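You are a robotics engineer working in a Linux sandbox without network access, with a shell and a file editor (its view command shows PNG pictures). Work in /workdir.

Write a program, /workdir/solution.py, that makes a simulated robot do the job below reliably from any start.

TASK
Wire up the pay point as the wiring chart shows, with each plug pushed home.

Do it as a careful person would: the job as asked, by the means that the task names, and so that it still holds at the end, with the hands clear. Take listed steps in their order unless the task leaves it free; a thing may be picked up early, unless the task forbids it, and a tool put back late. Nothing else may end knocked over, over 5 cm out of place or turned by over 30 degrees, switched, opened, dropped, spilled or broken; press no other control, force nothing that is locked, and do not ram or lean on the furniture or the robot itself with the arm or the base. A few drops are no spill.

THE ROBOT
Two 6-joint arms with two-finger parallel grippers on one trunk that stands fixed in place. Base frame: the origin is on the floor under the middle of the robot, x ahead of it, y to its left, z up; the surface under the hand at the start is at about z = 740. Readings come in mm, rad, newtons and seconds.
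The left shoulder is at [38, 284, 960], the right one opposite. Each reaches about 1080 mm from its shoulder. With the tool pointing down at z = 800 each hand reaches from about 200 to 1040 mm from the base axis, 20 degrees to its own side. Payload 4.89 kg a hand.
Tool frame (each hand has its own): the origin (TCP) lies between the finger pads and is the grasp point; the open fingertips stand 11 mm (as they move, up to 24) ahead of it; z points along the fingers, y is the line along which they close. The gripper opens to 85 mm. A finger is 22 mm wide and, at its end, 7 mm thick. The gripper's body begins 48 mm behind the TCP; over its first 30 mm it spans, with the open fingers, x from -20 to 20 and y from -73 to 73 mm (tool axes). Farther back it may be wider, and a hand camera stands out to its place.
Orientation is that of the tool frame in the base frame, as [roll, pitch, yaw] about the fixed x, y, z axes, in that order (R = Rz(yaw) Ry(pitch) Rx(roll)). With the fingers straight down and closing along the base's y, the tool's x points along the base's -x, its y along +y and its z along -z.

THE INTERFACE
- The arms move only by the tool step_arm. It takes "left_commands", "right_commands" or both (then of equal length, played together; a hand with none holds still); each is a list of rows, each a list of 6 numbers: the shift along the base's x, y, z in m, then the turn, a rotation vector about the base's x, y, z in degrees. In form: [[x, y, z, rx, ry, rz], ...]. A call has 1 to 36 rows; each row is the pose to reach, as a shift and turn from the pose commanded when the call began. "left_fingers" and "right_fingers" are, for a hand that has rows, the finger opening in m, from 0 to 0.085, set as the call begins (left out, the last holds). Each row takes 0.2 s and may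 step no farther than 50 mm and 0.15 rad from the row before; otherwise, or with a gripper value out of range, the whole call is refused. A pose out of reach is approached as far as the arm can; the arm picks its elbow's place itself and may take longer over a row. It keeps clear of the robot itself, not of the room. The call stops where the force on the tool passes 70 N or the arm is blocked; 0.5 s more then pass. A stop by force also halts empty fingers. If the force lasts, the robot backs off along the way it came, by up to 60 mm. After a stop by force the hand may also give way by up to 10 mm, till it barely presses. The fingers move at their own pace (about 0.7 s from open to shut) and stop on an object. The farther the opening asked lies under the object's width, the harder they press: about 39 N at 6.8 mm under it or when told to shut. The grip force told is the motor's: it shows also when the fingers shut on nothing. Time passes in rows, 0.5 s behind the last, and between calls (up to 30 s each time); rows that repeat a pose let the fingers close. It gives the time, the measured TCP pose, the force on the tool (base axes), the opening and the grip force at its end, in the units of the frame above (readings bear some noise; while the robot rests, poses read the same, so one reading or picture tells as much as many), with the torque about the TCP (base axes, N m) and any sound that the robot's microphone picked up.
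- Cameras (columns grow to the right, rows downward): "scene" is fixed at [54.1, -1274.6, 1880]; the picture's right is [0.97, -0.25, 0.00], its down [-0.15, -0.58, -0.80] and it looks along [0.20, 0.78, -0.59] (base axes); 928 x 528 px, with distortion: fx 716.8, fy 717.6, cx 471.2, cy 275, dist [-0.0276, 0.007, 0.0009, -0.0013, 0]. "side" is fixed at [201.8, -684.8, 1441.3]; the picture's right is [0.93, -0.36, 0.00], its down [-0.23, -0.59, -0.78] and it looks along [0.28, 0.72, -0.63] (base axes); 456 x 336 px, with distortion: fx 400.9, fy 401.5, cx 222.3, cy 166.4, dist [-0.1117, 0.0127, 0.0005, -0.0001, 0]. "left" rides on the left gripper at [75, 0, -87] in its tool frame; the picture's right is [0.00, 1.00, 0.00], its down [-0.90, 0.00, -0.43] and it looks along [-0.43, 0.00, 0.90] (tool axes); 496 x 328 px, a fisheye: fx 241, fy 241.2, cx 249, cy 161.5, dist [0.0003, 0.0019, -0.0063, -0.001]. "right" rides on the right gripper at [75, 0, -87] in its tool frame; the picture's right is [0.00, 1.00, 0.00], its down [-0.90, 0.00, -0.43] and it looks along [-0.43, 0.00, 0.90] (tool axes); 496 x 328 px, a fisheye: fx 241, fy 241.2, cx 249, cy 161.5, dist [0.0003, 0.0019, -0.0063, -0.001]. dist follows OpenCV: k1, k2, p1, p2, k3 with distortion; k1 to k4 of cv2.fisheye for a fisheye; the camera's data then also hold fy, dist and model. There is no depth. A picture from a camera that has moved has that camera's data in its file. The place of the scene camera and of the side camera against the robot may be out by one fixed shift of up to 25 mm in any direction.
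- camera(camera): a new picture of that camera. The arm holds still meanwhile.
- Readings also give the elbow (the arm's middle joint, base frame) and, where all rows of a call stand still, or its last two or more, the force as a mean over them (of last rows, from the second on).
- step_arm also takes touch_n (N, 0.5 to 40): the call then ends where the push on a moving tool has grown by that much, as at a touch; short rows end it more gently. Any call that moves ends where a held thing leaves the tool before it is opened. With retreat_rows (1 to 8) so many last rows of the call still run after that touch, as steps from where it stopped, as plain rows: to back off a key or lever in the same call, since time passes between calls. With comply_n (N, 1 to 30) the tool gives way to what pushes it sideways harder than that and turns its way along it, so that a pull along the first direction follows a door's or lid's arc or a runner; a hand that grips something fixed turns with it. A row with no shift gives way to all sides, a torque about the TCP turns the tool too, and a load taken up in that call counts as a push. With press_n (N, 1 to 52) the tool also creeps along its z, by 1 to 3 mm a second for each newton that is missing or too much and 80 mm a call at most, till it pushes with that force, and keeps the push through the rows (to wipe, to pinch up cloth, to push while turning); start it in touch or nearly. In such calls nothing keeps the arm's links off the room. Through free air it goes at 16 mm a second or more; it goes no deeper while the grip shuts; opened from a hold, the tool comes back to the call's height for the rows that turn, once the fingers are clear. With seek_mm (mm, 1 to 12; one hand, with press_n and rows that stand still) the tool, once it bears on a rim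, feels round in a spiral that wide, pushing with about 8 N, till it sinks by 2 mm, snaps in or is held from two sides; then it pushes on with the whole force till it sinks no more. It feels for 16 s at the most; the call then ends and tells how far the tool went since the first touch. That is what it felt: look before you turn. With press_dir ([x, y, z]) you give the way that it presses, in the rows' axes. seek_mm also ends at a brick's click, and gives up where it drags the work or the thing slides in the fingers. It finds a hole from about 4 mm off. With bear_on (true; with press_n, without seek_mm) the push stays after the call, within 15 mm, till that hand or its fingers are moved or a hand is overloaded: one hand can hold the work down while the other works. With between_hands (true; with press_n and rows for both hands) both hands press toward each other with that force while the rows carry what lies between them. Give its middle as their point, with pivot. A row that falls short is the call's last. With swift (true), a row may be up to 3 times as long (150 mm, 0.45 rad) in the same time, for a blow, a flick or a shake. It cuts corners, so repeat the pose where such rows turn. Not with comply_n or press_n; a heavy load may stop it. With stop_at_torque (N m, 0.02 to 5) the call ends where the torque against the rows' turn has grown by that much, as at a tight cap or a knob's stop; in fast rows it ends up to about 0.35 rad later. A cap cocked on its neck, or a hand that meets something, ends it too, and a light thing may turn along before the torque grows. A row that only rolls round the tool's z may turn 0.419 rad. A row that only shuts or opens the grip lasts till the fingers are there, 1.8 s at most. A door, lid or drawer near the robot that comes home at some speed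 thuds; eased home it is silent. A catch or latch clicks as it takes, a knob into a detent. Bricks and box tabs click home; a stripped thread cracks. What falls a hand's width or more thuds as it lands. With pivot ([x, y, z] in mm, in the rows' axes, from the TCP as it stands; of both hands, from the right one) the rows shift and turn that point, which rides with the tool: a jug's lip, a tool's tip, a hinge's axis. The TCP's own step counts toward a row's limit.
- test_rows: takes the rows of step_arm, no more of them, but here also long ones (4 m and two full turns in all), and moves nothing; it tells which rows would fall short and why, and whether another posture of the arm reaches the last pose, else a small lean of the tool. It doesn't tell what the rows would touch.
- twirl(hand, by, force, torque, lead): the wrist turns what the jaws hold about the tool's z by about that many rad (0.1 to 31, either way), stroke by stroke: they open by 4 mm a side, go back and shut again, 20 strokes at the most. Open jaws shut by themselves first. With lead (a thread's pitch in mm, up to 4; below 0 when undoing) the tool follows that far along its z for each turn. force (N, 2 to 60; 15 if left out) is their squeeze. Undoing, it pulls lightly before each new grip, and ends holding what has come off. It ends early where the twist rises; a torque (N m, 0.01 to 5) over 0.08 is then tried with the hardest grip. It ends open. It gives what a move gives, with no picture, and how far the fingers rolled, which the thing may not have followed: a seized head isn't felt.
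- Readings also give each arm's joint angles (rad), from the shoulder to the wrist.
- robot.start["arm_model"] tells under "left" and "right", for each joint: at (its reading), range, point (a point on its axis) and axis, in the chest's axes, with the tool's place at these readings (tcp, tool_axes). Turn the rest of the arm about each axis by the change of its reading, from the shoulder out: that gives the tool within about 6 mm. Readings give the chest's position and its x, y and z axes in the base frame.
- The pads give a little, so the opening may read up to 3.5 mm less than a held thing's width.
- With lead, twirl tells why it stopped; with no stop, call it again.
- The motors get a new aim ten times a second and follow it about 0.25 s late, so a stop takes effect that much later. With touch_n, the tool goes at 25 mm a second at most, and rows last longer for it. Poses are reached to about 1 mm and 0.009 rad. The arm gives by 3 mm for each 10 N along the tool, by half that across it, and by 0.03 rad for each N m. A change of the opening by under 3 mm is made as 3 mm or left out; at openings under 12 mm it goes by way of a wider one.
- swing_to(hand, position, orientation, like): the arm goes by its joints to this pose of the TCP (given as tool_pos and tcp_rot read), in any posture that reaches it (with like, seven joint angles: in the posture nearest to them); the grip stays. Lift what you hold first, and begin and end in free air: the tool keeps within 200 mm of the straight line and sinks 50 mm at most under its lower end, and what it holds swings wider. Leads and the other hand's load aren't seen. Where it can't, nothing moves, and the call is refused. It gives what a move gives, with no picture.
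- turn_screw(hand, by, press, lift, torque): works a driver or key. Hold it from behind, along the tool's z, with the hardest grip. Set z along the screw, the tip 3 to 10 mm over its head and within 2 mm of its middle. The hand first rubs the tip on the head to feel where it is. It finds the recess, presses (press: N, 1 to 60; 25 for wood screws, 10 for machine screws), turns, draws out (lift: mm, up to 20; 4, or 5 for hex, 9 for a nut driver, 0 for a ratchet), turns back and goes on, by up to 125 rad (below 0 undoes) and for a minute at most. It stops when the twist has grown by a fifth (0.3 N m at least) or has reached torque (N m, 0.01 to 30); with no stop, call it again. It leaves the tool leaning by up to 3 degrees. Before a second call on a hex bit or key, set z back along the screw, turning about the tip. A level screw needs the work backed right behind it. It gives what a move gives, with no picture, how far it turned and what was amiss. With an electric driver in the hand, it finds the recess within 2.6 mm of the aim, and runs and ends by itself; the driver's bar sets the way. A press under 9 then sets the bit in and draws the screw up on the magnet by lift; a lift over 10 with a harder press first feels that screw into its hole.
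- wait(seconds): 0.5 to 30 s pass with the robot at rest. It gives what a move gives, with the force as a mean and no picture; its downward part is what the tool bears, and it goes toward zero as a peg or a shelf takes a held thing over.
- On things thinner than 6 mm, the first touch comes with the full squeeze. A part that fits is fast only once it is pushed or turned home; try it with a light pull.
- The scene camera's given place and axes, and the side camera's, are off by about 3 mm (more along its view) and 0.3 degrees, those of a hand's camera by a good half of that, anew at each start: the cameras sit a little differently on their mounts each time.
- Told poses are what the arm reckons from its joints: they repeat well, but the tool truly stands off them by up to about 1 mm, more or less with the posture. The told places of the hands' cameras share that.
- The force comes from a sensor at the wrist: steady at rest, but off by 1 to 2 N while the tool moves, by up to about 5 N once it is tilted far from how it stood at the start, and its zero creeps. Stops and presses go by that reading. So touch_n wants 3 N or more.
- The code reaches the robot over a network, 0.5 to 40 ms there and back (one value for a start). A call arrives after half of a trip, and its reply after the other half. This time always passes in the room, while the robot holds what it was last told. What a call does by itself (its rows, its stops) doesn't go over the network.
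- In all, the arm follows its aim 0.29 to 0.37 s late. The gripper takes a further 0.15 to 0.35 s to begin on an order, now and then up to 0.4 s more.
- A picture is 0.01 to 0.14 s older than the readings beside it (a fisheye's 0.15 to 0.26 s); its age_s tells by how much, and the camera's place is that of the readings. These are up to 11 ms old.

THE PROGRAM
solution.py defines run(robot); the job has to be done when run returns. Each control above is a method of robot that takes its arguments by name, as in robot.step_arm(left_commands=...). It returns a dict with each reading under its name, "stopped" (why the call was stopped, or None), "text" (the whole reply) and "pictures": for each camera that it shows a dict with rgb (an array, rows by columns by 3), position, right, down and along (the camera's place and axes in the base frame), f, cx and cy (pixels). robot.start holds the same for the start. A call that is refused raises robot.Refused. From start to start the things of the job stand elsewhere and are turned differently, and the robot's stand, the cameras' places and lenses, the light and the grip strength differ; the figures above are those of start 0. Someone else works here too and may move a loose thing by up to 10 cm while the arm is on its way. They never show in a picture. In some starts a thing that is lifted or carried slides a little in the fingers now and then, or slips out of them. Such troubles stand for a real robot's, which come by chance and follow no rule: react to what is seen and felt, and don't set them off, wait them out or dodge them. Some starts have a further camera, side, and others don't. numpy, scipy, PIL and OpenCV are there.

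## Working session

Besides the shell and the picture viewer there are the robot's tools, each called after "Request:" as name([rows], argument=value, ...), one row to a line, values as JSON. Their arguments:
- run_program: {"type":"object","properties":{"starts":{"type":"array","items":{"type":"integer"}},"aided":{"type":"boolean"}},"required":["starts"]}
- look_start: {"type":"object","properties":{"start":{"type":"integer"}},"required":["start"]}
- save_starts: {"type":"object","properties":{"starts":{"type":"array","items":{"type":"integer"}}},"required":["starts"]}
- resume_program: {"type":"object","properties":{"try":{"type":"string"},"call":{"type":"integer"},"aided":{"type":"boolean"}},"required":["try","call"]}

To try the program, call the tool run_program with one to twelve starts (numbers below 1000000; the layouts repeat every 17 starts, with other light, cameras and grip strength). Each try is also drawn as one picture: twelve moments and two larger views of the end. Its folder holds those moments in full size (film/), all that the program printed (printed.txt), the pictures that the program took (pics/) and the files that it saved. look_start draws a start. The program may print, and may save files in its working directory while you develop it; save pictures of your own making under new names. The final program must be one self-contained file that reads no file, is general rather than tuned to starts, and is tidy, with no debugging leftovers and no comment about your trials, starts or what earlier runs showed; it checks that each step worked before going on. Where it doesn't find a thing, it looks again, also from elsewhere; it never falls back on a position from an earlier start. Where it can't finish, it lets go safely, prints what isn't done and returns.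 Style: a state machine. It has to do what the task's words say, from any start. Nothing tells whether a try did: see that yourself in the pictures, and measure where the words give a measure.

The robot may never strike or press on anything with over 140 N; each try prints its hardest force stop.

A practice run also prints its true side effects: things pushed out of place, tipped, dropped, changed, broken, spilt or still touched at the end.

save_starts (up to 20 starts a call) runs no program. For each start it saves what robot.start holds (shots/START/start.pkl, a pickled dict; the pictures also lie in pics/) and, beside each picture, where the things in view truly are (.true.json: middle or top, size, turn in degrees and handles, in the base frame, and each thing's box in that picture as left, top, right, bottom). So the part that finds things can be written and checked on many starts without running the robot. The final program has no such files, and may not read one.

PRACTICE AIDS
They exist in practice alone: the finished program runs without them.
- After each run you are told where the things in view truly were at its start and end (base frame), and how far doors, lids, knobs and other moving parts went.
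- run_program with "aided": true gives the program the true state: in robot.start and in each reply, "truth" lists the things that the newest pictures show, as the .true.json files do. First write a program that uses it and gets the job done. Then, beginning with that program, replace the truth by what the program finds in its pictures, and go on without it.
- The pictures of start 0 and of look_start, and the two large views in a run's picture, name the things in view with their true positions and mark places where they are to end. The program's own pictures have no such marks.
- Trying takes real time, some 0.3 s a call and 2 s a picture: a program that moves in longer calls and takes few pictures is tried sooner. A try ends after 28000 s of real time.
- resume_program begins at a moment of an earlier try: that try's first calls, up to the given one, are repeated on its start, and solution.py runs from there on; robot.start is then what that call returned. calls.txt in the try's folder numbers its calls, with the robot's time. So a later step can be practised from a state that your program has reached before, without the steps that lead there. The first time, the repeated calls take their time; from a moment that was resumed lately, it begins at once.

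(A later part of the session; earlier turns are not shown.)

```bash
cd /workdir; wc -l src/*.py; cat src/p0.py src/p1.py; cat build.sh ed.py
```

```text
   82 src/dev.py
   49 src/p0.py
   79 src/p1.py
  232 src/p2.py
  234 src/p3.py
  162 src/p4.py
  232 src/p5.py
  443 src/p6.py
 1513 total
"""Wire up the pay point as its wiring chart shows.

Lengths are in mm, angles in degrees, forces in newtons, places in the base frame.
"""
import functools
import itertools
import re
from dataclasses import dataclass, field, replace

import cv2
import numpy as np
from scipy import ndimage
from scipy.optimize import least_squares
from scipy.spatial.transform import Rotation

TABLE = 740.0
X, Y, Z = np.eye(3)

# The gripper and its camera, in the tool frame.
FINGERTIP = 24.8
FULLY_OPEN = 85.0
LENS = np.array([75.0, 0.0, -87.0])
LENS_AXES = np.array([[0, 1, 0], [-0.9029, 0, -0.4299], [-0.4299, 0, 0.9029]])


class Trouble(Exception):
    """A step did not work."""


def turn(axis, degrees):
    return Rotation.from_euler(axis, degrees, degrees=True).as_matrix()


def bearing(degrees):
    return np.array([np.cos(np.radians(degrees)), np.sin(np.radians(degrees)), 0.0])


def wrap(degrees):
    return (degrees + 180.0) % 360.0 - 180.0


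def unit(vector):
    return vector / np.linalg.norm(vector, axis=-1, keepdims=True)


def frame(heading, pitch=0.0, roll=0.0):
    """Axes ahead, left and up of a thing that is turned, rolled and then raised at its nose."""
    return turn("z", heading) @ turn("x", roll) @ turn("y", -pitch)


# ---------------------------------------------------------------- pictures

class View:
    """A hand camera's fisheye picture and the place from which it was taken."""

    def __init__(self, picture, origin, axes):
        self.rgb = picture["rgb"]
        self.origin, self.axes = np.asarray(origin, float), np.asarray(axes, float)
        self.focal = np.array([picture["f"], picture.get("fy", picture["f"])])
        self.centre = np.array([picture["cx"], picture["cy"]])
        self.series = np.r_[np.asarray(picture.get("dist", [0] * 4), float)[3::-1], 1.0]

    def project(self, points):
        local = (np.asarray(points, float) - self.origin) @ self.axes.T
        radius = np.hypot(local[..., 0], local[..., 1]) + 1e-9
        angle = np.arctan2(radius, local[..., 2])
        bent = angle * np.polyval(self.series, np.minimum(angle, 1.4) ** 2)
        return local[..., :2] * (bent / radius)[..., None] * self.focal + self.centre

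    def ray(self, pixels):
        flat = (np.asarray(pixels, float) - self.centre) / self.focal
        angle = bent = np.linalg.norm(flat, axis=-1, keepdims=True) + 1e-9
        for _ in range(6):
            angle = bent / np.polyval(self.series, angle ** 2)
        return np.concatenate([flat / bent * np.sin(angle), np.cos(angle)], -1) @ self.axes

    def sample(self, points, image=None):
        """The picture at a grid of places; black where it doesn't show them."""
        pixels = self.project(points).astype(np.float32)
        image = self.rgb if image is None else image
        return cv2.remap(image, pixels[..., 0], pixels[..., 1], cv2.INTER_LINEAR)


def grid(corner, across, down, columns, rows):
    return (np.asarray(corner, float) + np.arange(columns)[None, :, None] * np.asarray(across)
            + np.arange(rows)[:, None, None] * np.asarray(down))


def triangulate(origins, points):
    """The place nearest to the sight lines from the origins through the points."""
    across = [np.eye(3) - np.outer(d, d) for d in unit(np.asarray(points) - origins)]
    return np.linalg.solve(sum(across), sum(a @ o for a, o in zip(across, origins)))


def chroma(rgb):
    """Per pixel: log red/green, log blue/green and log green."""
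    logs = np.log(cv2.GaussianBlur(rgb.astype(np.float32), (0, 0), 0.6) + 6)
    return np.stack([logs[..., 0] - logs[..., 1], logs[..., 2] - logs[..., 1], logs[..., 1]], -1)


def locate_lens(picture):
    """Where the camera sits in the tool frame, from the outline of the wide open fingers."""
    points, outward = [], []
    for side in (1, -1):
        for edge, normal in (([[11, side * y, 7.1] for y in np.linspace(44, 48, 4)], Z),
                             ([[x, side * 42.5, 9.8] for x in np.linspace(-6, 6, 7)], -side * Y),
                             ([[-11, side * 42.5, z] for z in np.linspace(-21, 3, 7)], -side * Y)):
            points += edge
            outward += [normal] * len(edge)
    points, outward = np.array(points, float), np.array(outward)
    grey = ndimage.gaussian_filter(picture["rgb"].mean(2), 0.7)
    lens = LENS
    for reach in (9, 4, 4):
        view = View(picture, lens, LENS_AXES)
        pixels = view.project(points)
        normals = unit(view.project(points + outward) - pixels)
        steps = np.arange(-reach, reach + 0.1, 0.25)
        lines = pixels[:, None] + steps[None, :, None] * normals[:, None]
        slope = np.gradient(ndimage.map_coordinates(grey, [lines[..., 1], lines[..., 0]]), axis=1)
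        weight = np.clip(slope - 0.6 * slope.max(1, keepdims=True), 1e-9, None)
        edges = pixels + ((weight * steps).sum(1) / weight.sum(1))[:, None] * normals
        fit = least_squares(
            lambda at: ((View(picture, at, LENS_AXES).project(points) - edges) * normals).sum(1),
            lens, loss="soft_l1", f_scale=0.5)
        lens = fit.x
    trusted = np.median(np.abs(fit.fun)) < 0.8 and np.linalg.norm(lens - LENS) < 8
    return lens if trusted else LENS

#!/bin/bash
cd /workdir; cat src/p[0-9].py > solution.py; [ "$1" = final ] || cat src/dev.py >> solution.py; python -m py_compile solution.py
def sub(f,a,b):
    f='/workdir/src/'+f+'.py'; s=open(f).read(); assert s.count(a)==1,(f,a,s.count(a)); open(f,'w').write(s.replace(a,b))
def between(f,a,b,new):
    f='/workdir/src/'+f+'.py'; s=open(f).read(); i=s.index(a); j=s.index(b,i); open(f,'w').write(s[:i]+new+s[j:])
```

```bash
cd /workdir; cat src/p2.py src/p3.py
```

```text
# ---------------------------------------------------------------- the pay point and its chart

SOCKET_HEIGHT = 42.0
HUB_HEIGHT, DEVICE_HEIGHT, SIGN_HEIGHT = 80.0, 130.0, 162.0
CHART_BEHIND, CHART_LEAN = 270.0, 27.0


@dataclass(frozen=True)
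class Shape:
    """A kind of plug: its body, and the metal nose that stands out ahead of it."""
    flat: bool
    length: float
    width: float
    height: float
    nose: float


FLAT = Shape(True, 29.0, 17.0, 12.0, 7.0)
ROUND = Shape(False, 30.0, 14.0, 14.0, 10.0)


@dataclass
class Front:
    """The upright plane in which the devices have their sockets."""
    point: np.ndarray
    heading: float

    @property
    def inward(self):
        return bearing(self.heading)

    @property
    def left(self):
        return bearing(self.heading + 90)

    def distance(self, points):
        return (self.point - points) @ self.inward

    def patch(self, middle, width, height, step):
        columns, rows = 2 * round(width / 2 / step) + 1, 2 * round(height / 2 / step) + 1
        corner = middle + self.left * (columns // 2 * step) + Z * (rows // 2 * step)
        return grid(corner, -self.left * step, -Z * step, columns, rows)


@dataclass(eq=False)
class Socket:
    place: np.ndarray
    shape: Shape
    name: str = ""
    colour: str = ""
    on_hub: bool = False
    filled: bool = False
    redone: bool = False


def find_front(views):
    """The devices' front, roughly, from the near edge of the wooden plank that bears them."""
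    places = grid([760, 620, TABLE + 10], -2 * Y, -2 * X, 620, 230)
    edge = []
    for view in views:
        image = view.sample(places)
        tint = chroma(image)
        tint -= np.median(tint[160:][image[160:].max(2) > 12], 0)
        wood = (tint[..., 0] > 0.17) & (np.abs(tint[..., 1] + 0.52) < 0.37) & (tint[..., 2] < -0.1)
        wood = ndimage.binary_opening(wood, np.ones((2, 9)))
        edge.append(places[1:][wood[:-1] & ~wood[1:]])
    edge = np.vstack(edge)
    votes = []
    for heading in np.arange(-20, 20.1, 0.25):
        counts, bins = np.histogram(edge @ bearing(heading), np.arange(250, 780))
        counts = np.convolve(counts, np.ones(5), "same")
        votes.append((counts.max(), heading, bins[counts.argmax()]))
    count, heading, distance = max(votes)
    if count < 90:
        return None
    return Front(bearing(heading) * (distance + 8) + Z * (TABLE + SOCKET_HEIGHT), heading)


def socket_template(shape, step):
    up, along = np.mgrid[-6.5:6.6:step, -8.5:8.6:step]
    outside = (np.maximum(np.abs(along) - 4.8, np.abs(up) - 1.9) if shape.flat
               else np.hypot(along, up) - 2.9)
    return (1 / (1 + np.exp(-outside / 0.55))).astype(np.float32)


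def spot_sockets(view, front, middle, width, height, shapes=(FLAT, ROUND)):
    """Likeness, place on the front and shape of each empty socket in a window, best first."""
    step = 0.5
    places = front.patch(middle, width + 17, height + 13, step)
    grey = view.sample(places).mean(2).astype(np.float32)
    scores = np.array([cv2.matchTemplate(grey, socket_template(shape, step), cv2.TM_CCOEFF_NORMED)
                       for shape in shapes])
    best = scores.max(0)
    peaks = (best > 0.72) & (best == ndimage.maximum_filter(best, 31))
    found = []
    for row, column in np.argwhere(peaks[1:-1, 1:-1]) + 1:
        kind = scores[:, row, column].argmax()
        score = scores[kind]
        down, across = (0.5 * (a - c) / (a - 2 * b + c - 1e-9) for a, b, c in
                        (score[row - 1:row + 2, column], score[row, column - 1:column + 2]))
        if np.ptp(grey[row + 4:row + 23, column + 4:column + 31]) > 20:
            place = places[row + 13, column + 17] - (front.left * across + Z * down) * step
            found.append((score[row, column], place, shapes[kind]))
    return sorted(found, key=lambda spot: -spot[0])


def find_sockets(views, front):
    """The front, exactly, and its sockets from left to right; None unless all eight are seen."""
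    sights = []
    for view in views:
        ahead = view.origin + front.inward * front.distance(view.origin)
        middle = np.r_[ahead[:2], front.point[2]]
        sights += [(view.origin, *spot) for spot in spot_sockets(view, front, middle, 520, 18)]
    sights.sort(key=lambda sight: -sight[2] @ front.left)
    groups = []
    for sight in sights:
        if not groups or np.linalg.norm(groups[-1][-1][2] - sight[2]) > 12:
            groups.append([])
        groups[-1].append(sight)
    groups = [group for group in groups if len(group) > 1 or group[0][1] > 0.85]
    crossed = np.array([triangulate(np.array([s[0] for s in group]), [s[2] for s in group])
                        for group in groups if len(group) > 2])
    if len(groups) != 8 or len(crossed) < 4:
        return None
    slopes = [(b[0] - a[0]) / (b[1] - a[1]) for a, b in itertools.combinations(crossed, 2)
              if abs(b[1] - a[1]) > 80]
    heading = -np.degrees(np.arctan(np.median(slopes)))
    height = np.median(crossed[:, 2])
    if abs(height - front.point[2]) < 2.5:
        height = front.point[2]
    front = Front(bearing(heading) * np.median(crossed @ bearing(heading)) + Z * height, heading)
    sockets = []
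    for group in groups:
        origin, _, place, _ = min(group, key=lambda s: abs((s[2] - s[0]) @ front.left))
        place = origin + (place - origin) * front.distance(origin) / ((place - origin) @ front.inward)
        shape = max((FLAT, ROUND), key=lambda kind: sum(s[1] for s in group if s[3] is kind))
        sockets.append(Socket(np.r_[place[:2], front.point[2]], shape))
    return front, sockets


def split_off_hub(sockets):
    """The four sockets that stand side by side, which count from the left, and the others."""
    first = min(range(len(sockets) - 3),
                key=lambda i: np.linalg.norm(sockets[i].place - sockets[i + 3].place))
    return sockets[first:first + 4], sockets[:first] + sockets[first + 4:]


def cut_out_label(view, front, socket):
    """The word above a device's socket, dark on light."""
    grey = view.sample(front.patch(socket.place + 21 * Z, 86, 19, 0.5)).mean(2).astype(np.float32)
    busy = np.flatnonzero(grey.std(0) > 0.4 * np.percentile(grey.std(0), 90))
    margin = max(busy[0], grey.shape[1] - 1 - busy[-1], 1)
    word = grey[:, margin:-margin]
    return word if word[[0, -1]].mean() > word.mean() else -word


def word_likeness(box, label):
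    best = -1.0
    for width in range(68, 104, 2):
        size = (width, min(round(width * label.shape[0] / label.shape[1]), box.shape[0] - 4))
        scaled = cv2.resize(label, size, interpolation=cv2.INTER_AREA)
        best = max(best, cv2.matchTemplate(box, scaled, cv2.TM_CCOEFF_NORMED).max())
    return best


def chart_rows(view, front, hub_place):
    """Colour and word box of the chart's rows from the top down, or None if it isn't clear."""
    up = frame(front.heading, -CHART_LEAN) @ Z
    corner = hub_place + front.inward * CHART_BEHIND + 90 * Z + 170 * up + 480 * front.left
    image = view.sample(grid(corner, -front.left, -up, 960, 340))
    tint = chroma(image)
    tint -= np.median(tint[tint[..., 2] >= np.percentile(tint[..., 2], 88)], 0)
    red, blue = tint[..., 0], tint[..., 1]
    bars = []
    for colour, mask in (("blue", blue - red > 0.3), ("red", (red > 0.42) & (blue > -0.25)),
                         ("yellow", (blue < -0.4) & (red < 0.4))):
        labels, _ = ndimage.label(mask)
        boxes = [(box[1].stop - box[1].start, number, box[0].stop - box[0].start)
                 for number, box in enumerate(ndimage.find_objects(labels), 1)]
        boxes = [box for box in boxes if 110 < box[0] < 230 and box[2] < 45]
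        if not boxes:
            return None
        rows, columns = np.nonzero(labels == max(boxes)[1])
        slope, level = np.polyfit(columns, rows, 1)
        bars.append((colour, np.array([columns.max(), slope * columns.max() + level, slope,
                                       np.ptp(columns)])))
    bars.sort(key=lambda bar: bar[1][1])
    top, middle, bottom = (bar[1] for bar in bars)
    upper, lower = middle[1] - top[1], bottom[1] - middle[1]
    grey = image.mean(2).astype(np.float32)

    def strip(bar, start, length, height):
        along = np.array([1, bar[2]]) * top[3] / 180
        down = np.array([-along[1], along[0]])
        pixels = grid(bar[:2] + along * start - down * height / 2, along, down, length, height)
        return cv2.remap(grey, *pixels.astype(np.float32).transpose(2, 0, 1), cv2.INTER_LINEAR)

    if upper > 1.5 * lower:
        bars.insert(1, ("white", (top + middle) / 2))
    elif lower > 1.5 * upper:
        bars.insert(2, ("white", (middle + bottom) / 2))
    elif strip(2 * top - middle, -230, 40, 24).mean() < 0.6 * np.median(strip(top, 10, 90, 30)):
        bars.insert(0, ("white", 2 * top - middle))
    else:
        bars.append(("white", 2 * bottom - middle))
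    return [(colour, strip(bar, 0, 114, 42)) for colour, bar in bars]


def read_chart(chart_views, front_views, front, hub, devices):
    """For each of the hub's sockets the lead's colour and the device's socket, or None."""
    readings = [rows for rows in (chart_rows(view, front, (hub[1].place + hub[2].place) / 2)
                                  for view in chart_views) if rows]
    orders = [tuple(colour for colour, _ in rows) for rows in readings]
    colours = max(orders, key=orders.count, default=None)
    if colours is None or 2 * orders.count(colours) <= len(orders):
        return None
    readings = [rows for rows, order in zip(readings, orders) if order == colours]
    likeness = np.zeros((len(hub), len(devices)))
    for column, device in enumerate(devices):
        nearest = sorted(front_views, key=lambda view: np.linalg.norm(view.origin - device.place))
        labels = [cut_out_label(view, front, device) for view in nearest[:2]]
        for row in range(len(hub)):
            likeness[row, column] = max(word_likeness(rows[row][1], label)
                                        for rows in readings for label in labels)
    ranked = sorted((likeness[range(len(hub)), order].sum(), order)
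                    for order in itertools.permutations(range(len(devices)))
                    if all(socket.shape is devices[i].shape for socket, i in zip(hub, order)))
    if not ranked or ranked[-1][0] < 2.7 or any(s > ranked[-1][0] - 0.15 for s, _ in ranked[:-1]):
        return None
    return [(colour, devices[i]) for colour, i in zip(colours, ranked[-1][1])]


# ---------------------------------------------------------------- plugs and cords

BOOT = 10.0
CORD_RADIUS = 2.0
MAP_STEP = 1.5
CIRCLE = np.array([bearing(angle)[:2] for angle in range(15, 360, 30)])
COLOURS = ("blue", "red", "yellow", "white")
TINTS = {"blue": (-0.48, 0.64), "red": (0.82, 0.0), "yellow": (0.13, -1.05)}


@dataclass(frozen=True, eq=False)
class Plug:
    colour: str
    shape: Shape
    centre: np.ndarray
    heading: float
    pitch: float = 0.0
    roll: float = 0.0
    score: float = 0.0

    @property
    def axes(self):
        return frame(self.heading, self.pitch, self.roll)

    def along(self, distance):
        return self.centre + distance * self.axes[:, 0]

    def takes_up(self, places):
        local = (places - self.centre) @ frame(self.heading)
        return (np.abs(local[..., 0] + 7) < 36) & (np.abs(local[..., 1]) < self.shape.width * 0.8)

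    @property
    def lies_flat(self):
        return self.centre[2] < TABLE + self.shape.height / 2 + 4.5 and abs(self.pitch) < 9

    def ring(self, at, section):
        return self.centre + np.c_[np.full(len(section), at), section] @ self.axes.T

    def body(self):
        half = np.array([self.shape.width, self.shape.height]) / 2
        section = (np.sign(CIRCLE) * (half - 2.5) + 2.5 * CIRCLE) if self.shape.flat else half * CIRCLE
        return np.vstack([self.ring(end * (self.shape.length / 2 - 0.6), section) for end in (1, -1)])

    def nose(self):
        end, section = self.shape.length / 2, CIRCLE * [5.2 if self.shape.flat else 3.5, 3.5]
        return np.vstack([self.ring(end, section), self.ring(end + self.shape.nose, section)])

    def boot(self):
        end = -self.shape.length / 2
        return np.vstack([self.ring(end, 4 * CIRCLE), self.ring(end - BOOT, 2.8 * CIRCLE)])


class TableView(View):
    """A view of the table before the devices, with how much of each lead's colour each pixel has."""

    def __init__(self, view, front):
        vars(self).update(vars(view))
        rows, columns = self.rgb.shape[:2]
        rays = self.ray(np.dstack(np.meshgrid(np.arange(columns), np.arange(rows))))
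        reach = (TABLE - self.origin[2]) / np.minimum(rays[..., 2], -1e-3)
        distance = front.distance(self.origin + rays * reach[..., None])
        self.usable = (distance > 9) & (reach < 800) & ~self.own_gripper()
        middle = self.usable & (distance < 290) & (reach < 650)
        tint = chroma(self.rgb)
        tint -= np.median(tint[middle] if middle.any() else tint.reshape(-1, 3), 0)
        strength = np.linalg.norm(tint[..., :2], axis=2) + 1e-6
        size = int(np.clip(self.focal[0] * 60 / (self.origin[2] - TABLE), 25, 91)) | 1
        plain = self.usable & (strength < 0.2) & (tint[..., 2] > -1.1)
        on_table = ndimage.uniform_filter(plain * 1.0, size) > 0.35 * ndimage.uniform_filter(
            self.usable * 1.0, size)
        nearest = ndimage.distance_transform_edt(~plain, return_distances=False, return_indices=True)
        levels = np.clip(tint[..., 2][tuple(nearest)] * 80 + 128, 0, 255).astype(np.uint8)
        ground = (cv2.medianBlur(levels, size) - 128.0) / 80
        self.amounts = {"white": np.clip((np.exp(tint[..., 2] - ground) - 1.12) / 0.8, 0, 3)
                        * np.clip((0.4 - strength) / 0.12, 0, 1) * on_table}
        for colour, pure in TINTS.items():
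            amount = np.maximum(tint[..., :2] @ pure, 0) / np.dot(pure, pure)
            alike = amount * np.linalg.norm(pure) / strength
            self.amounts[colour] = amount * np.clip((alike - 0.78) / 0.12, 0, 1)
        self.amounts["blue"] *= on_table | (self.amounts["blue"] > 0.7)
        self.amounts = {colour: (amount * self.usable).astype(np.float32)
                        for colour, amount in self.amounts.items()}
        self.plain = plain.astype(np.float32)
        self.cord_level = np.interp(self.origin[2] - TABLE, (200, 390), (0.45, 0.24))

    def own_gripper(self):
        """The dark parts of the picture that hang together with its lower rim."""
        light = cv2.GaussianBlur(self.rgb.max(2), (0, 0), 1)
        dark = light < 0.36 * np.percentile(light, 70)
        labels, _ = ndimage.label(dark)
        return ndimage.binary_dilation(np.isin(labels, labels[-1][dark[-1]]), iterations=2)


def table_patch(middle, depth, width, height):
    corner = np.r_[middle[0] + depth / 2, middle[1] + width / 2, TABLE + height]
    return grid(corner, -Y * MAP_STEP, -X * MAP_STEP, int(width / MAP_STEP), int(depth / MAP_STEP))


def table_depth(views, front):
    """How far the table's near edge lies before the devices."""
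    places = grid(np.r_[front.point[:2], TABLE] - 150 * front.inward + 400 * front.left,
                  -4 * front.left, -2 * front.inward, 200, 200)
    bare = np.max([view.sample(places, view.plain) for view in views], 0).mean(1)
    return 150.0 + 2 * np.argmax(np.r_[bare, 0] < 0.55)


@functools.cache
def plug_kernel(shape, heading):
    """Weights that tell a plug, with its cord behind it, from the table around it."""
    offsets = grid([39, 39, 0], -Y * MAP_STEP, -X * MAP_STEP, 53, 53)
    along, aside = offsets @ bearing(heading), np.abs(offsets @ bearing(heading + 90))
    end, side = np.abs(along) - shape.length / 2, aside - shape.width / 2
    core = (end < -1.5) & (side < -1.5)
    flanks = (end < 1) & (side > 4.5) & (side < 9)
    ends = (end > 5) & (end < 14) & (side < 3) & ((along > 0) | (aside > 6.5))
    line = (end > 3) & (end < 22) & (aside < 2.5)
    parts = ((core, 1), (flanks, -0.6), (ends, -0.5),
             (line & (along < 0), 0.5), (line & (along > 0), -0.4))
    return sum(weight * part / part.sum() for part, weight in parts).astype(np.float32)


def spot_plugs(view, colour, shape, middle, depth, width):
    """Likely plugs of one colour in a window on the table, best first."""
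    places = table_patch(middle, depth, width, shape.height * 0.6)
    amount = np.minimum(view.sample(places, view.amounts[colour]), 1)
    thick = np.nonzero(cv2.GaussianBlur(amount, (0, 0), 2.5) > 0.42)
    headings = np.arange(-180, 180, 10)
    kernels = np.array([plug_kernel(shape, heading).ravel() for heading in headings])
    windows = np.lib.stride_tricks.sliding_window_view(np.pad(amount, 26), (53, 53))[thick]
    scores = windows.reshape(-1, kernels.shape[1]) @ kernels.T
    places, best, found = places[thick], scores.max(1), []
    while best.max(initial=0) > 0.55 and len(found) < 5:
        at = best.argmax()
        plug = Plug(colour, shape, np.r_[places[at, :2], TABLE + shape.height / 2],
                    float(headings[scores[at].argmax()]), score=float(best[at]))
        found.append(plug)
        best[plug.takes_up(places)] = 0
    return found


def cover(outline, pixels):
    """How much of each pixel lies within the convex hull of the outline's points."""
    hull = outline[cv2.convexHull(outline.astype(np.float32), returnPoints=False)[:, 0]]
    sides = np.roll(hull, -1, 0) - hull
    normals = np.c_[sides[:, 1], -sides[:, 0]] / (np.linalg.norm(sides, axis=1)[:, None] + 1e-9)
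    outside = (pixels @ normals.T - (hull * normals).sum(1)).max(1)
    return 0.5 - 0.5 * np.tanh(outside / 1.5)


def draw_plug(view, plug, pixels):
    body = plug.body()
    shown = cover(view.project(body), pixels)
    if plug.colour == "white" and plug.shape.flat:
        shown = 0.15 * shown + 0.85 * cover(view.project(body[body[:, 2] > np.median(body[:, 2])]), pixels)
    return np.maximum(shown, cover(view.project(plug.boot()), pixels))


def stencil(view, parts, margin):
    """The pixels that show these convex parts, or lie within a margin in mm of them."""
    mask = np.ones(view.rgb.shape[:2], np.uint8)
    for part in parts:
        cv2.fillConvexPoly(mask, cv2.convexHull(view.project(part).round().astype(np.int32)), 0)
    scale = view.focal[0] / np.linalg.norm(parts[0][0] - view.origin)
    return cv2.distanceTransform(mask, cv2.DIST_L2, 3) <= margin * scale


def fit_plug(views, plug, free=False):
    """The pose that matches the plug's outline best; its score is the share that is matched.

    Its height and lean stay as they are unless they are set free, which takes two views.
    """
    windows = []
    for view in views:
        others = sum(view.amounts[colour] for colour in COLOURS if colour != plug.colour)
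        hidden = ndimage.binary_dilation(others > 0.55, iterations=2) | ~view.usable
        if (view.origin - plug.along(plug.shape.length / 2)) @ plug.axes[:, 0] > -40:
            hidden |= stencil(view, [plug.nose()], 1)
        rows, columns = np.nonzero(stencil(view, [plug.body(), plug.boot()], 4) & ~hidden)
        if len(rows) > 50:
            seen = view.amounts[plug.colour][rows, columns]
            seen = np.minimum(seen / max(np.percentile(seen, 70), 0.5), 1)
            windows.append((view, np.c_[columns, rows], seen))
    if not windows:
        return replace(plug, score=0.0)
    stiffness = np.array([0.4, 0.1, 0.06]) * (1 if free else 100)

    def posed(change):
        return replace(plug, centre=plug.centre + change[:3], heading=plug.heading + change[3],
                       pitch=plug.pitch + change[4], roll=plug.roll + change[5])

    def misfit(change):
        errors = [draw_plug(view, posed(change), pixels) - seen for view, pixels, seen in windows]
        return np.concatenate(errors + [stiffness * change[[2, 4, 5]]])

    fitted = posed(least_squares(misfit, np.zeros(6), x_scale=[1, 1, 1, 4, 4, 8], ftol=1e-4,
                                 max_nfev=25).x)
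    drawn = np.concatenate([draw_plug(view, fitted, pixels) for view, pixels, _ in windows])
    seen = np.concatenate([seen for _, _, seen in windows])
    return replace(fitted, score=np.minimum(drawn, seen).sum() / np.maximum(drawn, seen).sum())


def clutter(views, places, colours=COLOURS, without=None):
    """Whether the views show a lead of these colours at the places, leaving one plug out."""
    shown = np.zeros(places.shape[:-1], bool)
    for view, colour in itertools.product(views, colours):
        amount = view.amounts[colour]
        if without and colour in (without.colour, "white"):
            amount = amount * ~stencil(view, [without.body(), without.boot(), without.nose()], 2)
        shown |= view.sample(places, amount) > view.cord_level + 0.12 * (colour == "white")
    return shown


def cord_heading(views, colour, place, heading, spread):
    """The way near this heading in which a cord runs on from a place, or None if none does."""
    bends = np.arange(-spread, spread + 1, 4)
    ways = np.array([bearing(heading + bend) for bend in bends])
    places = place + ways[:, None] * np.arange(3, 20)[:, None]
    seen = np.minimum([view.sample(places, view.amounts[colour]) for view in views], 1)
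    best = np.argmax(seen.mean((0, 2)) - np.abs(bends) / 400)
    return heading + bends[best] if seen[:, best].max(0).mean() > 0.3 else None


def follow_cord(views, plug, length):
    """Places on the cord behind a plug, 5 mm apart, and the headings there toward the plug."""
    place = np.r_[plug.along(-plug.shape.length / 2 - 3)[:2], TABLE + 2 * CORD_RADIUS]
    trail, heading = [], plug.heading + 180
    while len(trail) < length / 5:
        heading = cord_heading(views, plug.colour, place, heading, 24)
        if heading is None:
            break
        place = place + 5 * bearing(heading)
        trail.append((place, heading - 180))
    return trail
```

```bash
cd /workdir; cat src/p4.py src/p5.py
```

```text
# ---------------------------------------------------------------- the hands

@dataclass(frozen=True, eq=False)
class Pose:
    """The middle between the shut fingertips, and how the hand stands.

    Heading is the way that its camera faces, tilt how far the fingers are swung that way.
    """
    tip: np.ndarray
    heading: float = 0.0
    tilt: float = 0.0
    roll: float = 0.0

    @property
    def axes(self):
        return frame(self.heading, self.tilt, self.roll) * [-1, 1, -1]

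    @property
    def tcp(self):
        return self.tip - FINGERTIP * self.axes[:, 2]

    @property
    def angles(self):
        return np.array([self.heading, self.tilt, self.roll])

    def shifted(self, by):
        return replace(self, tip=self.tip + by)

    @property
    def height(self):
        return self.tip[2] - TABLE

    def at_height(self, height):
        return replace(self, tip=np.r_[self.tip[:2], TABLE + height])

    def drawn_back(self, by):
        return self.shifted(-by * self.axes[:, 2])

    def row_to(self, other):
        twist = Rotation.from_matrix(other.axes @ self.axes.T).as_rotvec(degrees=True)
        return [float(value) for value in (*(other.tcp - self.tcp) / 1000, *twist)]


def steps_through(poses, step):
    """The poses from the first on through the others, at most a step or 7.5 degrees apart."""
    steps = []
    for a, b in zip(poses, poses[1:]):
        count = int(np.ceil(max(np.linalg.norm(b.tcp - a.tcp) / step,
                                np.linalg.norm(b.angles - a.angles) / 7.5, 0.5)))
        steps += [Pose(a.tip + (b.tip - a.tip) * share, *(a.angles + (b.angles - a.angles) * share))
                  for share in np.arange(1, count + 1) / count]
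    return steps


class Rig:
    """The robot, its newest readings, and the sounds that it has heard."""

    def __init__(self, robot):
        self.robot, self.readings, self.heard = robot, robot.start, set()
        self.hands = (Hand(self, "left", 1), Hand(self, "right", -1))

    def step(self, **arguments):
        try:
            self.readings = self.robot.step_arm(**arguments)
        except self.robot.Refused as refusal:
            raise Trouble(f"a move was refused: {refusal}") from refusal
        for line in self.readings["text"].splitlines():
            if line.startswith("heard"):
                self.heard.update(re.findall(r"snap|pop", line))
        return self.readings["stopped"]

    def move(self, routes, openings=None, step=42.0, settle=2, **options):
        """Leads the hands through their poses together; False if a force stopped them."""
        starts = {hand: hand.pose for hand in routes}
        steps = {hand: steps_through([starts[hand], *poses], step) for hand, poses in routes.items()}
        count = max(map(len, steps.values())) + settle
        for first in range(0, count, 24):
            arguments = dict(options)
            for hand, poses in steps.items():
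                part = [poses[min(i, len(poses) - 1)] for i in range(first, min(first + 24, count))]
                arguments[hand.name + "_commands"] = [starts[hand].row_to(pose) for pose in part]
                starts[hand] = part[-1]
                if first == 0 and hand in (openings or {}):
                    arguments[hand.name + "_fingers"] = float(openings[hand]) / 1000
            if self.step(**arguments):
                return False
        return True


class Hand:
    def __init__(self, rig, name, side):
        self.rig, self.name, self.side, self.lens = rig, name, side, LENS

    def read(self, what):
        return np.array(self.rig.readings[f"{self.name}_{what}"], float)

    @property
    def opening(self):
        return float(self.read("gripper_width"))

    @property
    def pose(self):
        axes = Rotation.from_euler("xyz", self.read("tcp_rot")).as_matrix()
        heading, roll, dip = Rotation.from_matrix(axes * [-1, 1, -1]).as_euler("ZXY", degrees=True)
        joints = np.degrees(self.read("joint angles"))
        wound = self.side * (joints[-1] - joints[0])
        return Pose(self.read("tool_pos") + FINGERTIP * axes[:, 2], wound + wrap(heading - wound),
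                    -dip, roll)

    def picture(self):
        return self.rig.robot.camera(camera=self.name)["pictures"][self.name]

    def view(self, picture=None):
        pose = self.pose
        return View(picture or self.picture(), pose.tcp + pose.axes @ self.lens,
                    LENS_AXES @ pose.axes.T)

    def move(self, *poses, opening=None, **options):
        return self.rig.move({self: poses}, None if opening is None else {self: opening}, **options)

    def go(self, *poses, **options):
        """A move that has to arrive."""
        if not self.move(*poses, **options) or np.linalg.norm(self.pose.tip - poses[-1].tip) > 8:
            raise Trouble(f"the {self.name} hand did not get where it was sent")

    def grip(self, opening):
        self.rig.step(**{self.name + "_commands": [[0.0] * 6] * 2,
                         self.name + "_fingers": float(opening) / 1000})

    def touch(self, pose):
        """Goes slowly toward the pose, till it meets something."""
        self.move(pose, step=2, settle=0, touch_n=4)

    def push(self, line, way, force):
        """Pushes along the line through a pose up to this force, making up for the arm's sag."""
        start = line.shifted(way * ((self.pose.tip - line.tip) @ way))
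        loaded = replace(start.shifted(16 * way + 1.1 * Z), tilt=start.tilt + 1.5)
        self.move(start, loaded, loaded.shifted(24 * way), step=2, settle=0, touch_n=force)

    def feel_round(self, way, point):
        """Feels for a hole with the held thing's point, given from the TCP."""
        self.rig.step(**{self.name + "_commands": [[0.0] * 6] * 5}, press_n=9, seek_mm=4,
                      press_dir=way.tolist(), pivot=point.tolist())

    def wiggle(self, way, force):
        """Keeps up a push while the hand goes a little up, down and to both sides."""
        start, aside = self.pose, np.cross(Z, way)
        poses = [start.shifted(by) for by in (2.5 * Z, 1.5 * aside, -1.5 * aside, -1.5 * Z, 0 * Z)]
        self.move(*poses, step=0.75, press_n=force, press_dir=way.tolist())

    def reaches(self, poses):
        start = self.pose
        steps = steps_through([start, *poses], 60)
        chosen = np.unique(np.linspace(0, len(steps) - 1, 36).round().astype(int))
        rows = [start.row_to(steps[i]) for i in chosen]
        try:
            reply = self.rig.robot.test_rows(**{self.name + "_commands": rows})
        except self.rig.robot.Refused:
            return False
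        return "fall short" not in reply["text"]



# ---------------------------------------------------------------- room for the hand

HOVER, CARRY, LOOK, TRAVEL = 45.0, 70.0, 85.0, 175.0
GRIP_TILT, GRIP_DEPTH = 12.0, 17.0
LEAD_SPAN = 430.0


def hand_outline(opening):
    """Points on the outside of the gripper and its camera, in the tool's axes from the fingertips."""
    half = opening / 2
    sections = ((0, 11, half + 7), (6, 11, half + 13), (30, 11, half + 13), (45, 14, half + 30),
                (70, 18.5, half * 0.6 + 46), (95, 18.5, 64 + half / 5), (120, 30, 60), (200, 45, 45))
    backs, thick, wide = np.array(sections).T
    back, x, y = np.meshgrid(np.r_[0:100:6, 120, 160, 200], (-1, 0, 1), (-1, 1))
    points = np.stack([x * np.interp(back, backs, thick), y * np.interp(back, backs, wide), -back], -1)
    return np.vstack([points.reshape(-1, 3), *itertools.product((-57, 60, 95), (-24, 24), (-104, -144))])


class Station:
    """The pay point: where it stands, which lead goes where, and the room that it leaves a hand."""

    def __init__(self, front, sockets, depth):
        self.front, self.sockets, self.depth = front, sockets, depth
        self.middle = np.mean([socket.place for socket in sockets if socket.on_hub], 0)

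    def place(self, before, aside, height):
        place = self.middle - before * self.front.inward + aside * self.front.left
        return np.r_[place[:2], TABLE + height]

    def empty(self, colour=None):
        return [socket for socket in self.sockets
                if not socket.filled and colour in (None, socket.colour)]

    def filled(self, colour=None):
        return [socket for socket in self.sockets
                if socket.filled and colour in (None, socket.colour)]

    def seated_plug(self, socket):
        return Plug(socket.colour, socket.shape,
                    socket.place - self.front.inward * socket.shape.length / 2, self.front.heading)

    def seat_pose(self, socket, plug, pose):
        """Where the hand stands when the plug, taken off the table at this pose, is home."""
        reach = plug.along(plug.shape.length / 2) - pose.tip
        tip = socket.place - self.front.inward * (reach @ bearing(pose.heading)) - Z * reach[2]
        return Pose(tip, self.front.heading, pose.tilt)

    def room(self, pose, opening):
        """The least gap between the hand and the devices, their plank and the plugs in them."""
        points = pose.tip + hand_outline(opening) @ pose.axes.T
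        distance, height = self.front.distance(points), points[:, 2] - TABLE
        over_hub = np.abs((points - self.middle) @ self.front.left) < 110
        gaps = [np.maximum(distance, height - np.where(over_hub, HUB_HEIGHT, DEVICE_HEIGHT)),
                np.maximum(distance + 34, height - SIGN_HEIGHT), np.maximum(distance - 6, height - 12)]
        for socket in self.filled():
            local = np.abs((points - socket.place) @ frame(self.front.heading))
            gaps.append((local - [48, 9, 8]).max(1))
        return np.min(gaps)

    def way_is_clear(self, poses, opening):
        return all(self.room(pose, opening) > 2 for pose in steps_through(poses, 12))

    def within(self, pose, nearest, farthest=np.inf):
        """The pose, shifted to lie between these distances from the devices."""
        distance = self.front.distance(pose.tip)
        return pose.shifted(self.front.inward * (distance - np.clip(distance, nearest, farthest)))

    def rake_pose(self, plug):
        """Where shut fingertips stand to draw a plug away from the devices; None without room."""
        pose = Pose(plug.centre + (plug.shape.width / 2 + 12) * self.front.inward, self.front.heading, 20)
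        pose = self.within(pose, 18).at_height(6)
        return pose if self.way_is_clear([pose.drawn_back(HOVER), pose.drawn_back(8)], 0) else None

    def free_route(self, start, end, opening):
        """Poses that lead an empty hand to the end, over whatever lies or stands between."""
        if min(start.height, end.height) >= CARRY and self.way_is_clear([start, end], opening):
            return [end]
        for height in (LOOK, TRAVEL):
            route = [start.at_height(max(height, start.height)), end.at_height(max(height, end.height))]
            if self.way_is_clear(route, opening):
                break
        return route + [end]

    def carry_route(self, start, end):
        """Poses that lead a plug to the end, along a lane that is clear of the plugs in place."""
        route = []
        if self.front.distance(start.tip) < 80:
            route = [start.at_height(max(start.height, 15))]
            route.append(self.within(route[0], 80))
        route.append((route or [start])[-1].at_height(CARRY))
        for lane in (90, 130, 170, 210):
            ends = [self.within(replace(pose, roll=0.0).at_height(CARRY), lane, self.depth - 70)
                    for pose in (route[-1], end)]
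            if self.way_is_clear(ends, FLAT.width):
                break
        return route + ends + [end]


# ---------------------------------------------------------------- loose plugs

def loose_plugs(views, station, colour):
    """The likely plugs of a lead that lie on the table, best first."""
    shape, plugs = station.empty(colour)[0].shape, []
    seated = [station.seated_plug(socket).along(-8) for socket in station.filled(colour)]
    depth = station.depth + 20
    for view in views:
        for plug in spot_plugs(view, colour, shape, station.place(depth / 2, 0, 0), depth, 1240):
            sight = unit(plug.centre - view.origin)
            if station.front.distance(plug.centre) < station.depth and all(
                    np.linalg.norm(np.cross(sight, place - view.origin)) > 22 for place in seated):
                plugs.append(plug)
    kept = []
    for plug in sorted(plugs, key=lambda plug: -plug.score):
        if not any(other.takes_up(plug.centre) for other in kept):
            kept.append(plug)
    return kept


def hidden_plugs(views, station, colour):
    """Stand-ins for plugs where a cord runs out of sight, over the table's edge or the plank."""
    shape, front, plugs = station.empty(colour)[0].shape, station.front, []
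    for before, onto_table in ((station.depth - 15, front.heading), (45, front.heading + 180)):
        places = np.array([[station.place(before, aside, CORD_RADIUS) for aside in range(-600, 600)]])
        labels, count = ndimage.label(clutter(views, places, [colour]))
        for number in range(1, count + 1):
            place = places[labels == number].mean(0)
            heading = cord_heading(views, colour, place, onto_table, 80)
            if heading is not None and all(np.linalg.norm(socket.place - place) > 85
                                           for socket in station.filled(colour)):
                centre = place - bearing(heading) * (shape.length / 2 + 3)
                plugs.append(Plug(colour, shape, centre, wrap(heading + 180)))
    return plugs


def is_covered(views, plug, colours):
    """Whether another lead of these colours lies on or close beside the plug's body."""
    places = table_patch(plug.centre, 60, 60, CORD_RADIUS)
    near = np.abs((places - plug.centre) @ plug.axes)[..., :2] < [12, 16]
    others = [colour for colour in colours if colour != plug.colour]
    return clutter(views, places, others, plug)[near.all(-1)].sum() > 6


def free_place(views, station, plug, others, used):
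    """A bare spot for the plug near where it is, from which its cord misses the other plugs."""
    places = table_patch(station.place(station.depth / 2, 0, 0), station.depth, 640, CORD_RADIUS)
    bare = ndimage.distance_transform_edt(~clutter(views, places)) * MAP_STEP
    before = station.front.distance(places)

    def away_from(place):
        return np.linalg.norm((places - place)[..., :2], axis=-1)

    cost = np.maximum(38 - bare, 0) / 5 + away_from(plug.centre) / 80
    cost += np.maximum(np.abs(places[..., 1]) - 170, 0) / 30 + np.maximum(95 - before, 0) / 40
    cost += 100 * ((before < 70) | (before > station.depth - 85))
    cost += sum(2.0 * (away_from(place) < 40) for place in used)
    for other in others:
        ahead, aside, _ = np.moveaxis((places - other.centre) @ frame(plug.heading), -1, 0)
        cost += 1.5 * ((ahead > 0) & (ahead < 140) & (np.abs(aside) < 28))
    for socket in station.filled():
        cost += 5 * (away_from(socket.place) < 95)
        cost += np.maximum(away_from(socket.place) - LEAD_SPAN, 0) / 10 * (socket.colour == plug.colour)
    return places[np.unravel_index(cost.argmin(), cost.shape)]


# ---------------------------------------------------------------- grips

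@dataclass(frozen=True, eq=False)
class Grip:
    """A way to take up a plug, by its body or its cord; a ready one also serves to plug it in."""
    pose: Pose
    opening: float
    on_body: bool
    ready: bool
    back_out: np.ndarray
    cost: float

    def fits(self, width, shape):
        return abs(width - shape.width) < 1.8 if self.on_body else 1 < width < 9


def grip_sites(plug, trail):
    """Place, heading, thickness and cost of each site on the plug's body and on its cord."""
    shape, sites = plug.shape, []
    if plug.score > 0:
        sites = [(plug.along(shape.length / 2 - GRIP_DEPTH + ahead), plug.heading, shape.width,
                  abs(ahead) / 10) for ahead in (0, 3, -3, -6, 9, 15, -12)]
    return sites + [(place, heading, 2 * CORD_RADIUS, 1.5 + number / 10)
                    for number, (place, heading) in enumerate(trail) if number % 2]


def obstacles(views, plug, trail):
    """The places round a plug that leads take up, but for the plug itself and its own cord."""
    places = table_patch(plug.centre, 420, 420, CORD_RADIUS + 1)
    others = clutter(views, places, [colour for colour in COLOURS if colour != plug.colour], plug)
    own = places[clutter(views, places, [plug.colour], plug)]
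    for place, heading in trail:
        own = own[(np.abs((own - place) @ frame(heading))[:, :2] > [9, 5.5]).any(1)]
    return np.vstack([places[others], own])


def grips_for(plug, station, views):
    """The grips for which the fingers find bare table and the hand has room, best first."""
    trail = follow_cord(views, plug, 150)
    taken = obstacles(views, plug, trail)
    taken = taken[station.front.distance(taken) < station.depth - 8]
    over = taken[plug.takes_up(taken)]
    grips = []
    for place, heading, width, site_cost in grip_sites(plug, trail):
        on_body = width == plug.shape.width
        along, aside, _ = np.abs((taken - place) @ frame(heading)).T
        choices = [(tight + np.sum((along < 12.5) & (aside < width / 2 + spare + 8)) / 5, width + 2 * spare)
                   for spare, tight in ((8, 0.0), (5.5, 0.3), (3.5, 0.7))]
        crowding, opening = min(choices)
        if crowding > 1.9:
            continue
        covered = np.sum((over - place) @ bearing(heading) > 0) > 5 or plug.score == 0
        back_out = -bearing(heading) * covered * (30 if on_body else 50)
        leans = (itertools.product((0.0, GRIP_TILT, 2 * GRIP_TILT), (0, 6, -6, 12, -12, 17, -17, 21, -21))
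                 if on_body else ((0.0, 0), (GRIP_TILT, 0), (0.0, 6), (0.0, -6)))
        for flip, (tilt, roll) in itertools.product((0, 180), leans):
            spread = min(opening, width + 11) if roll else opening
            lift = 11 * np.sin(np.radians(tilt)) + (spread / 2 + 7) * abs(np.sin(np.radians(roll)))
            pose = Pose(place, wrap(heading + flip), tilt, roll)
            pose = pose.drawn_back((pose.height - max(lift, pose.height - 12)) / pose.axes[2, 2])
            if min(station.room(pose.drawn_back(by), spread) for by in (0, 20, HOVER)) > 1.5:
                ready = (on_body and plug.lies_flat and site_cost < 0.7
                         and (flip, tilt) == (0, GRIP_TILT) and abs(roll) <= 12)
                cost = site_cost + crowding + abs(roll) / 12 + tilt / 24 + abs(pose.heading) / 360
                grips.append(Grip(pose, spread, on_body, ready, back_out, cost))
    return sorted(grips, key=lambda grip: grip.cost)
```

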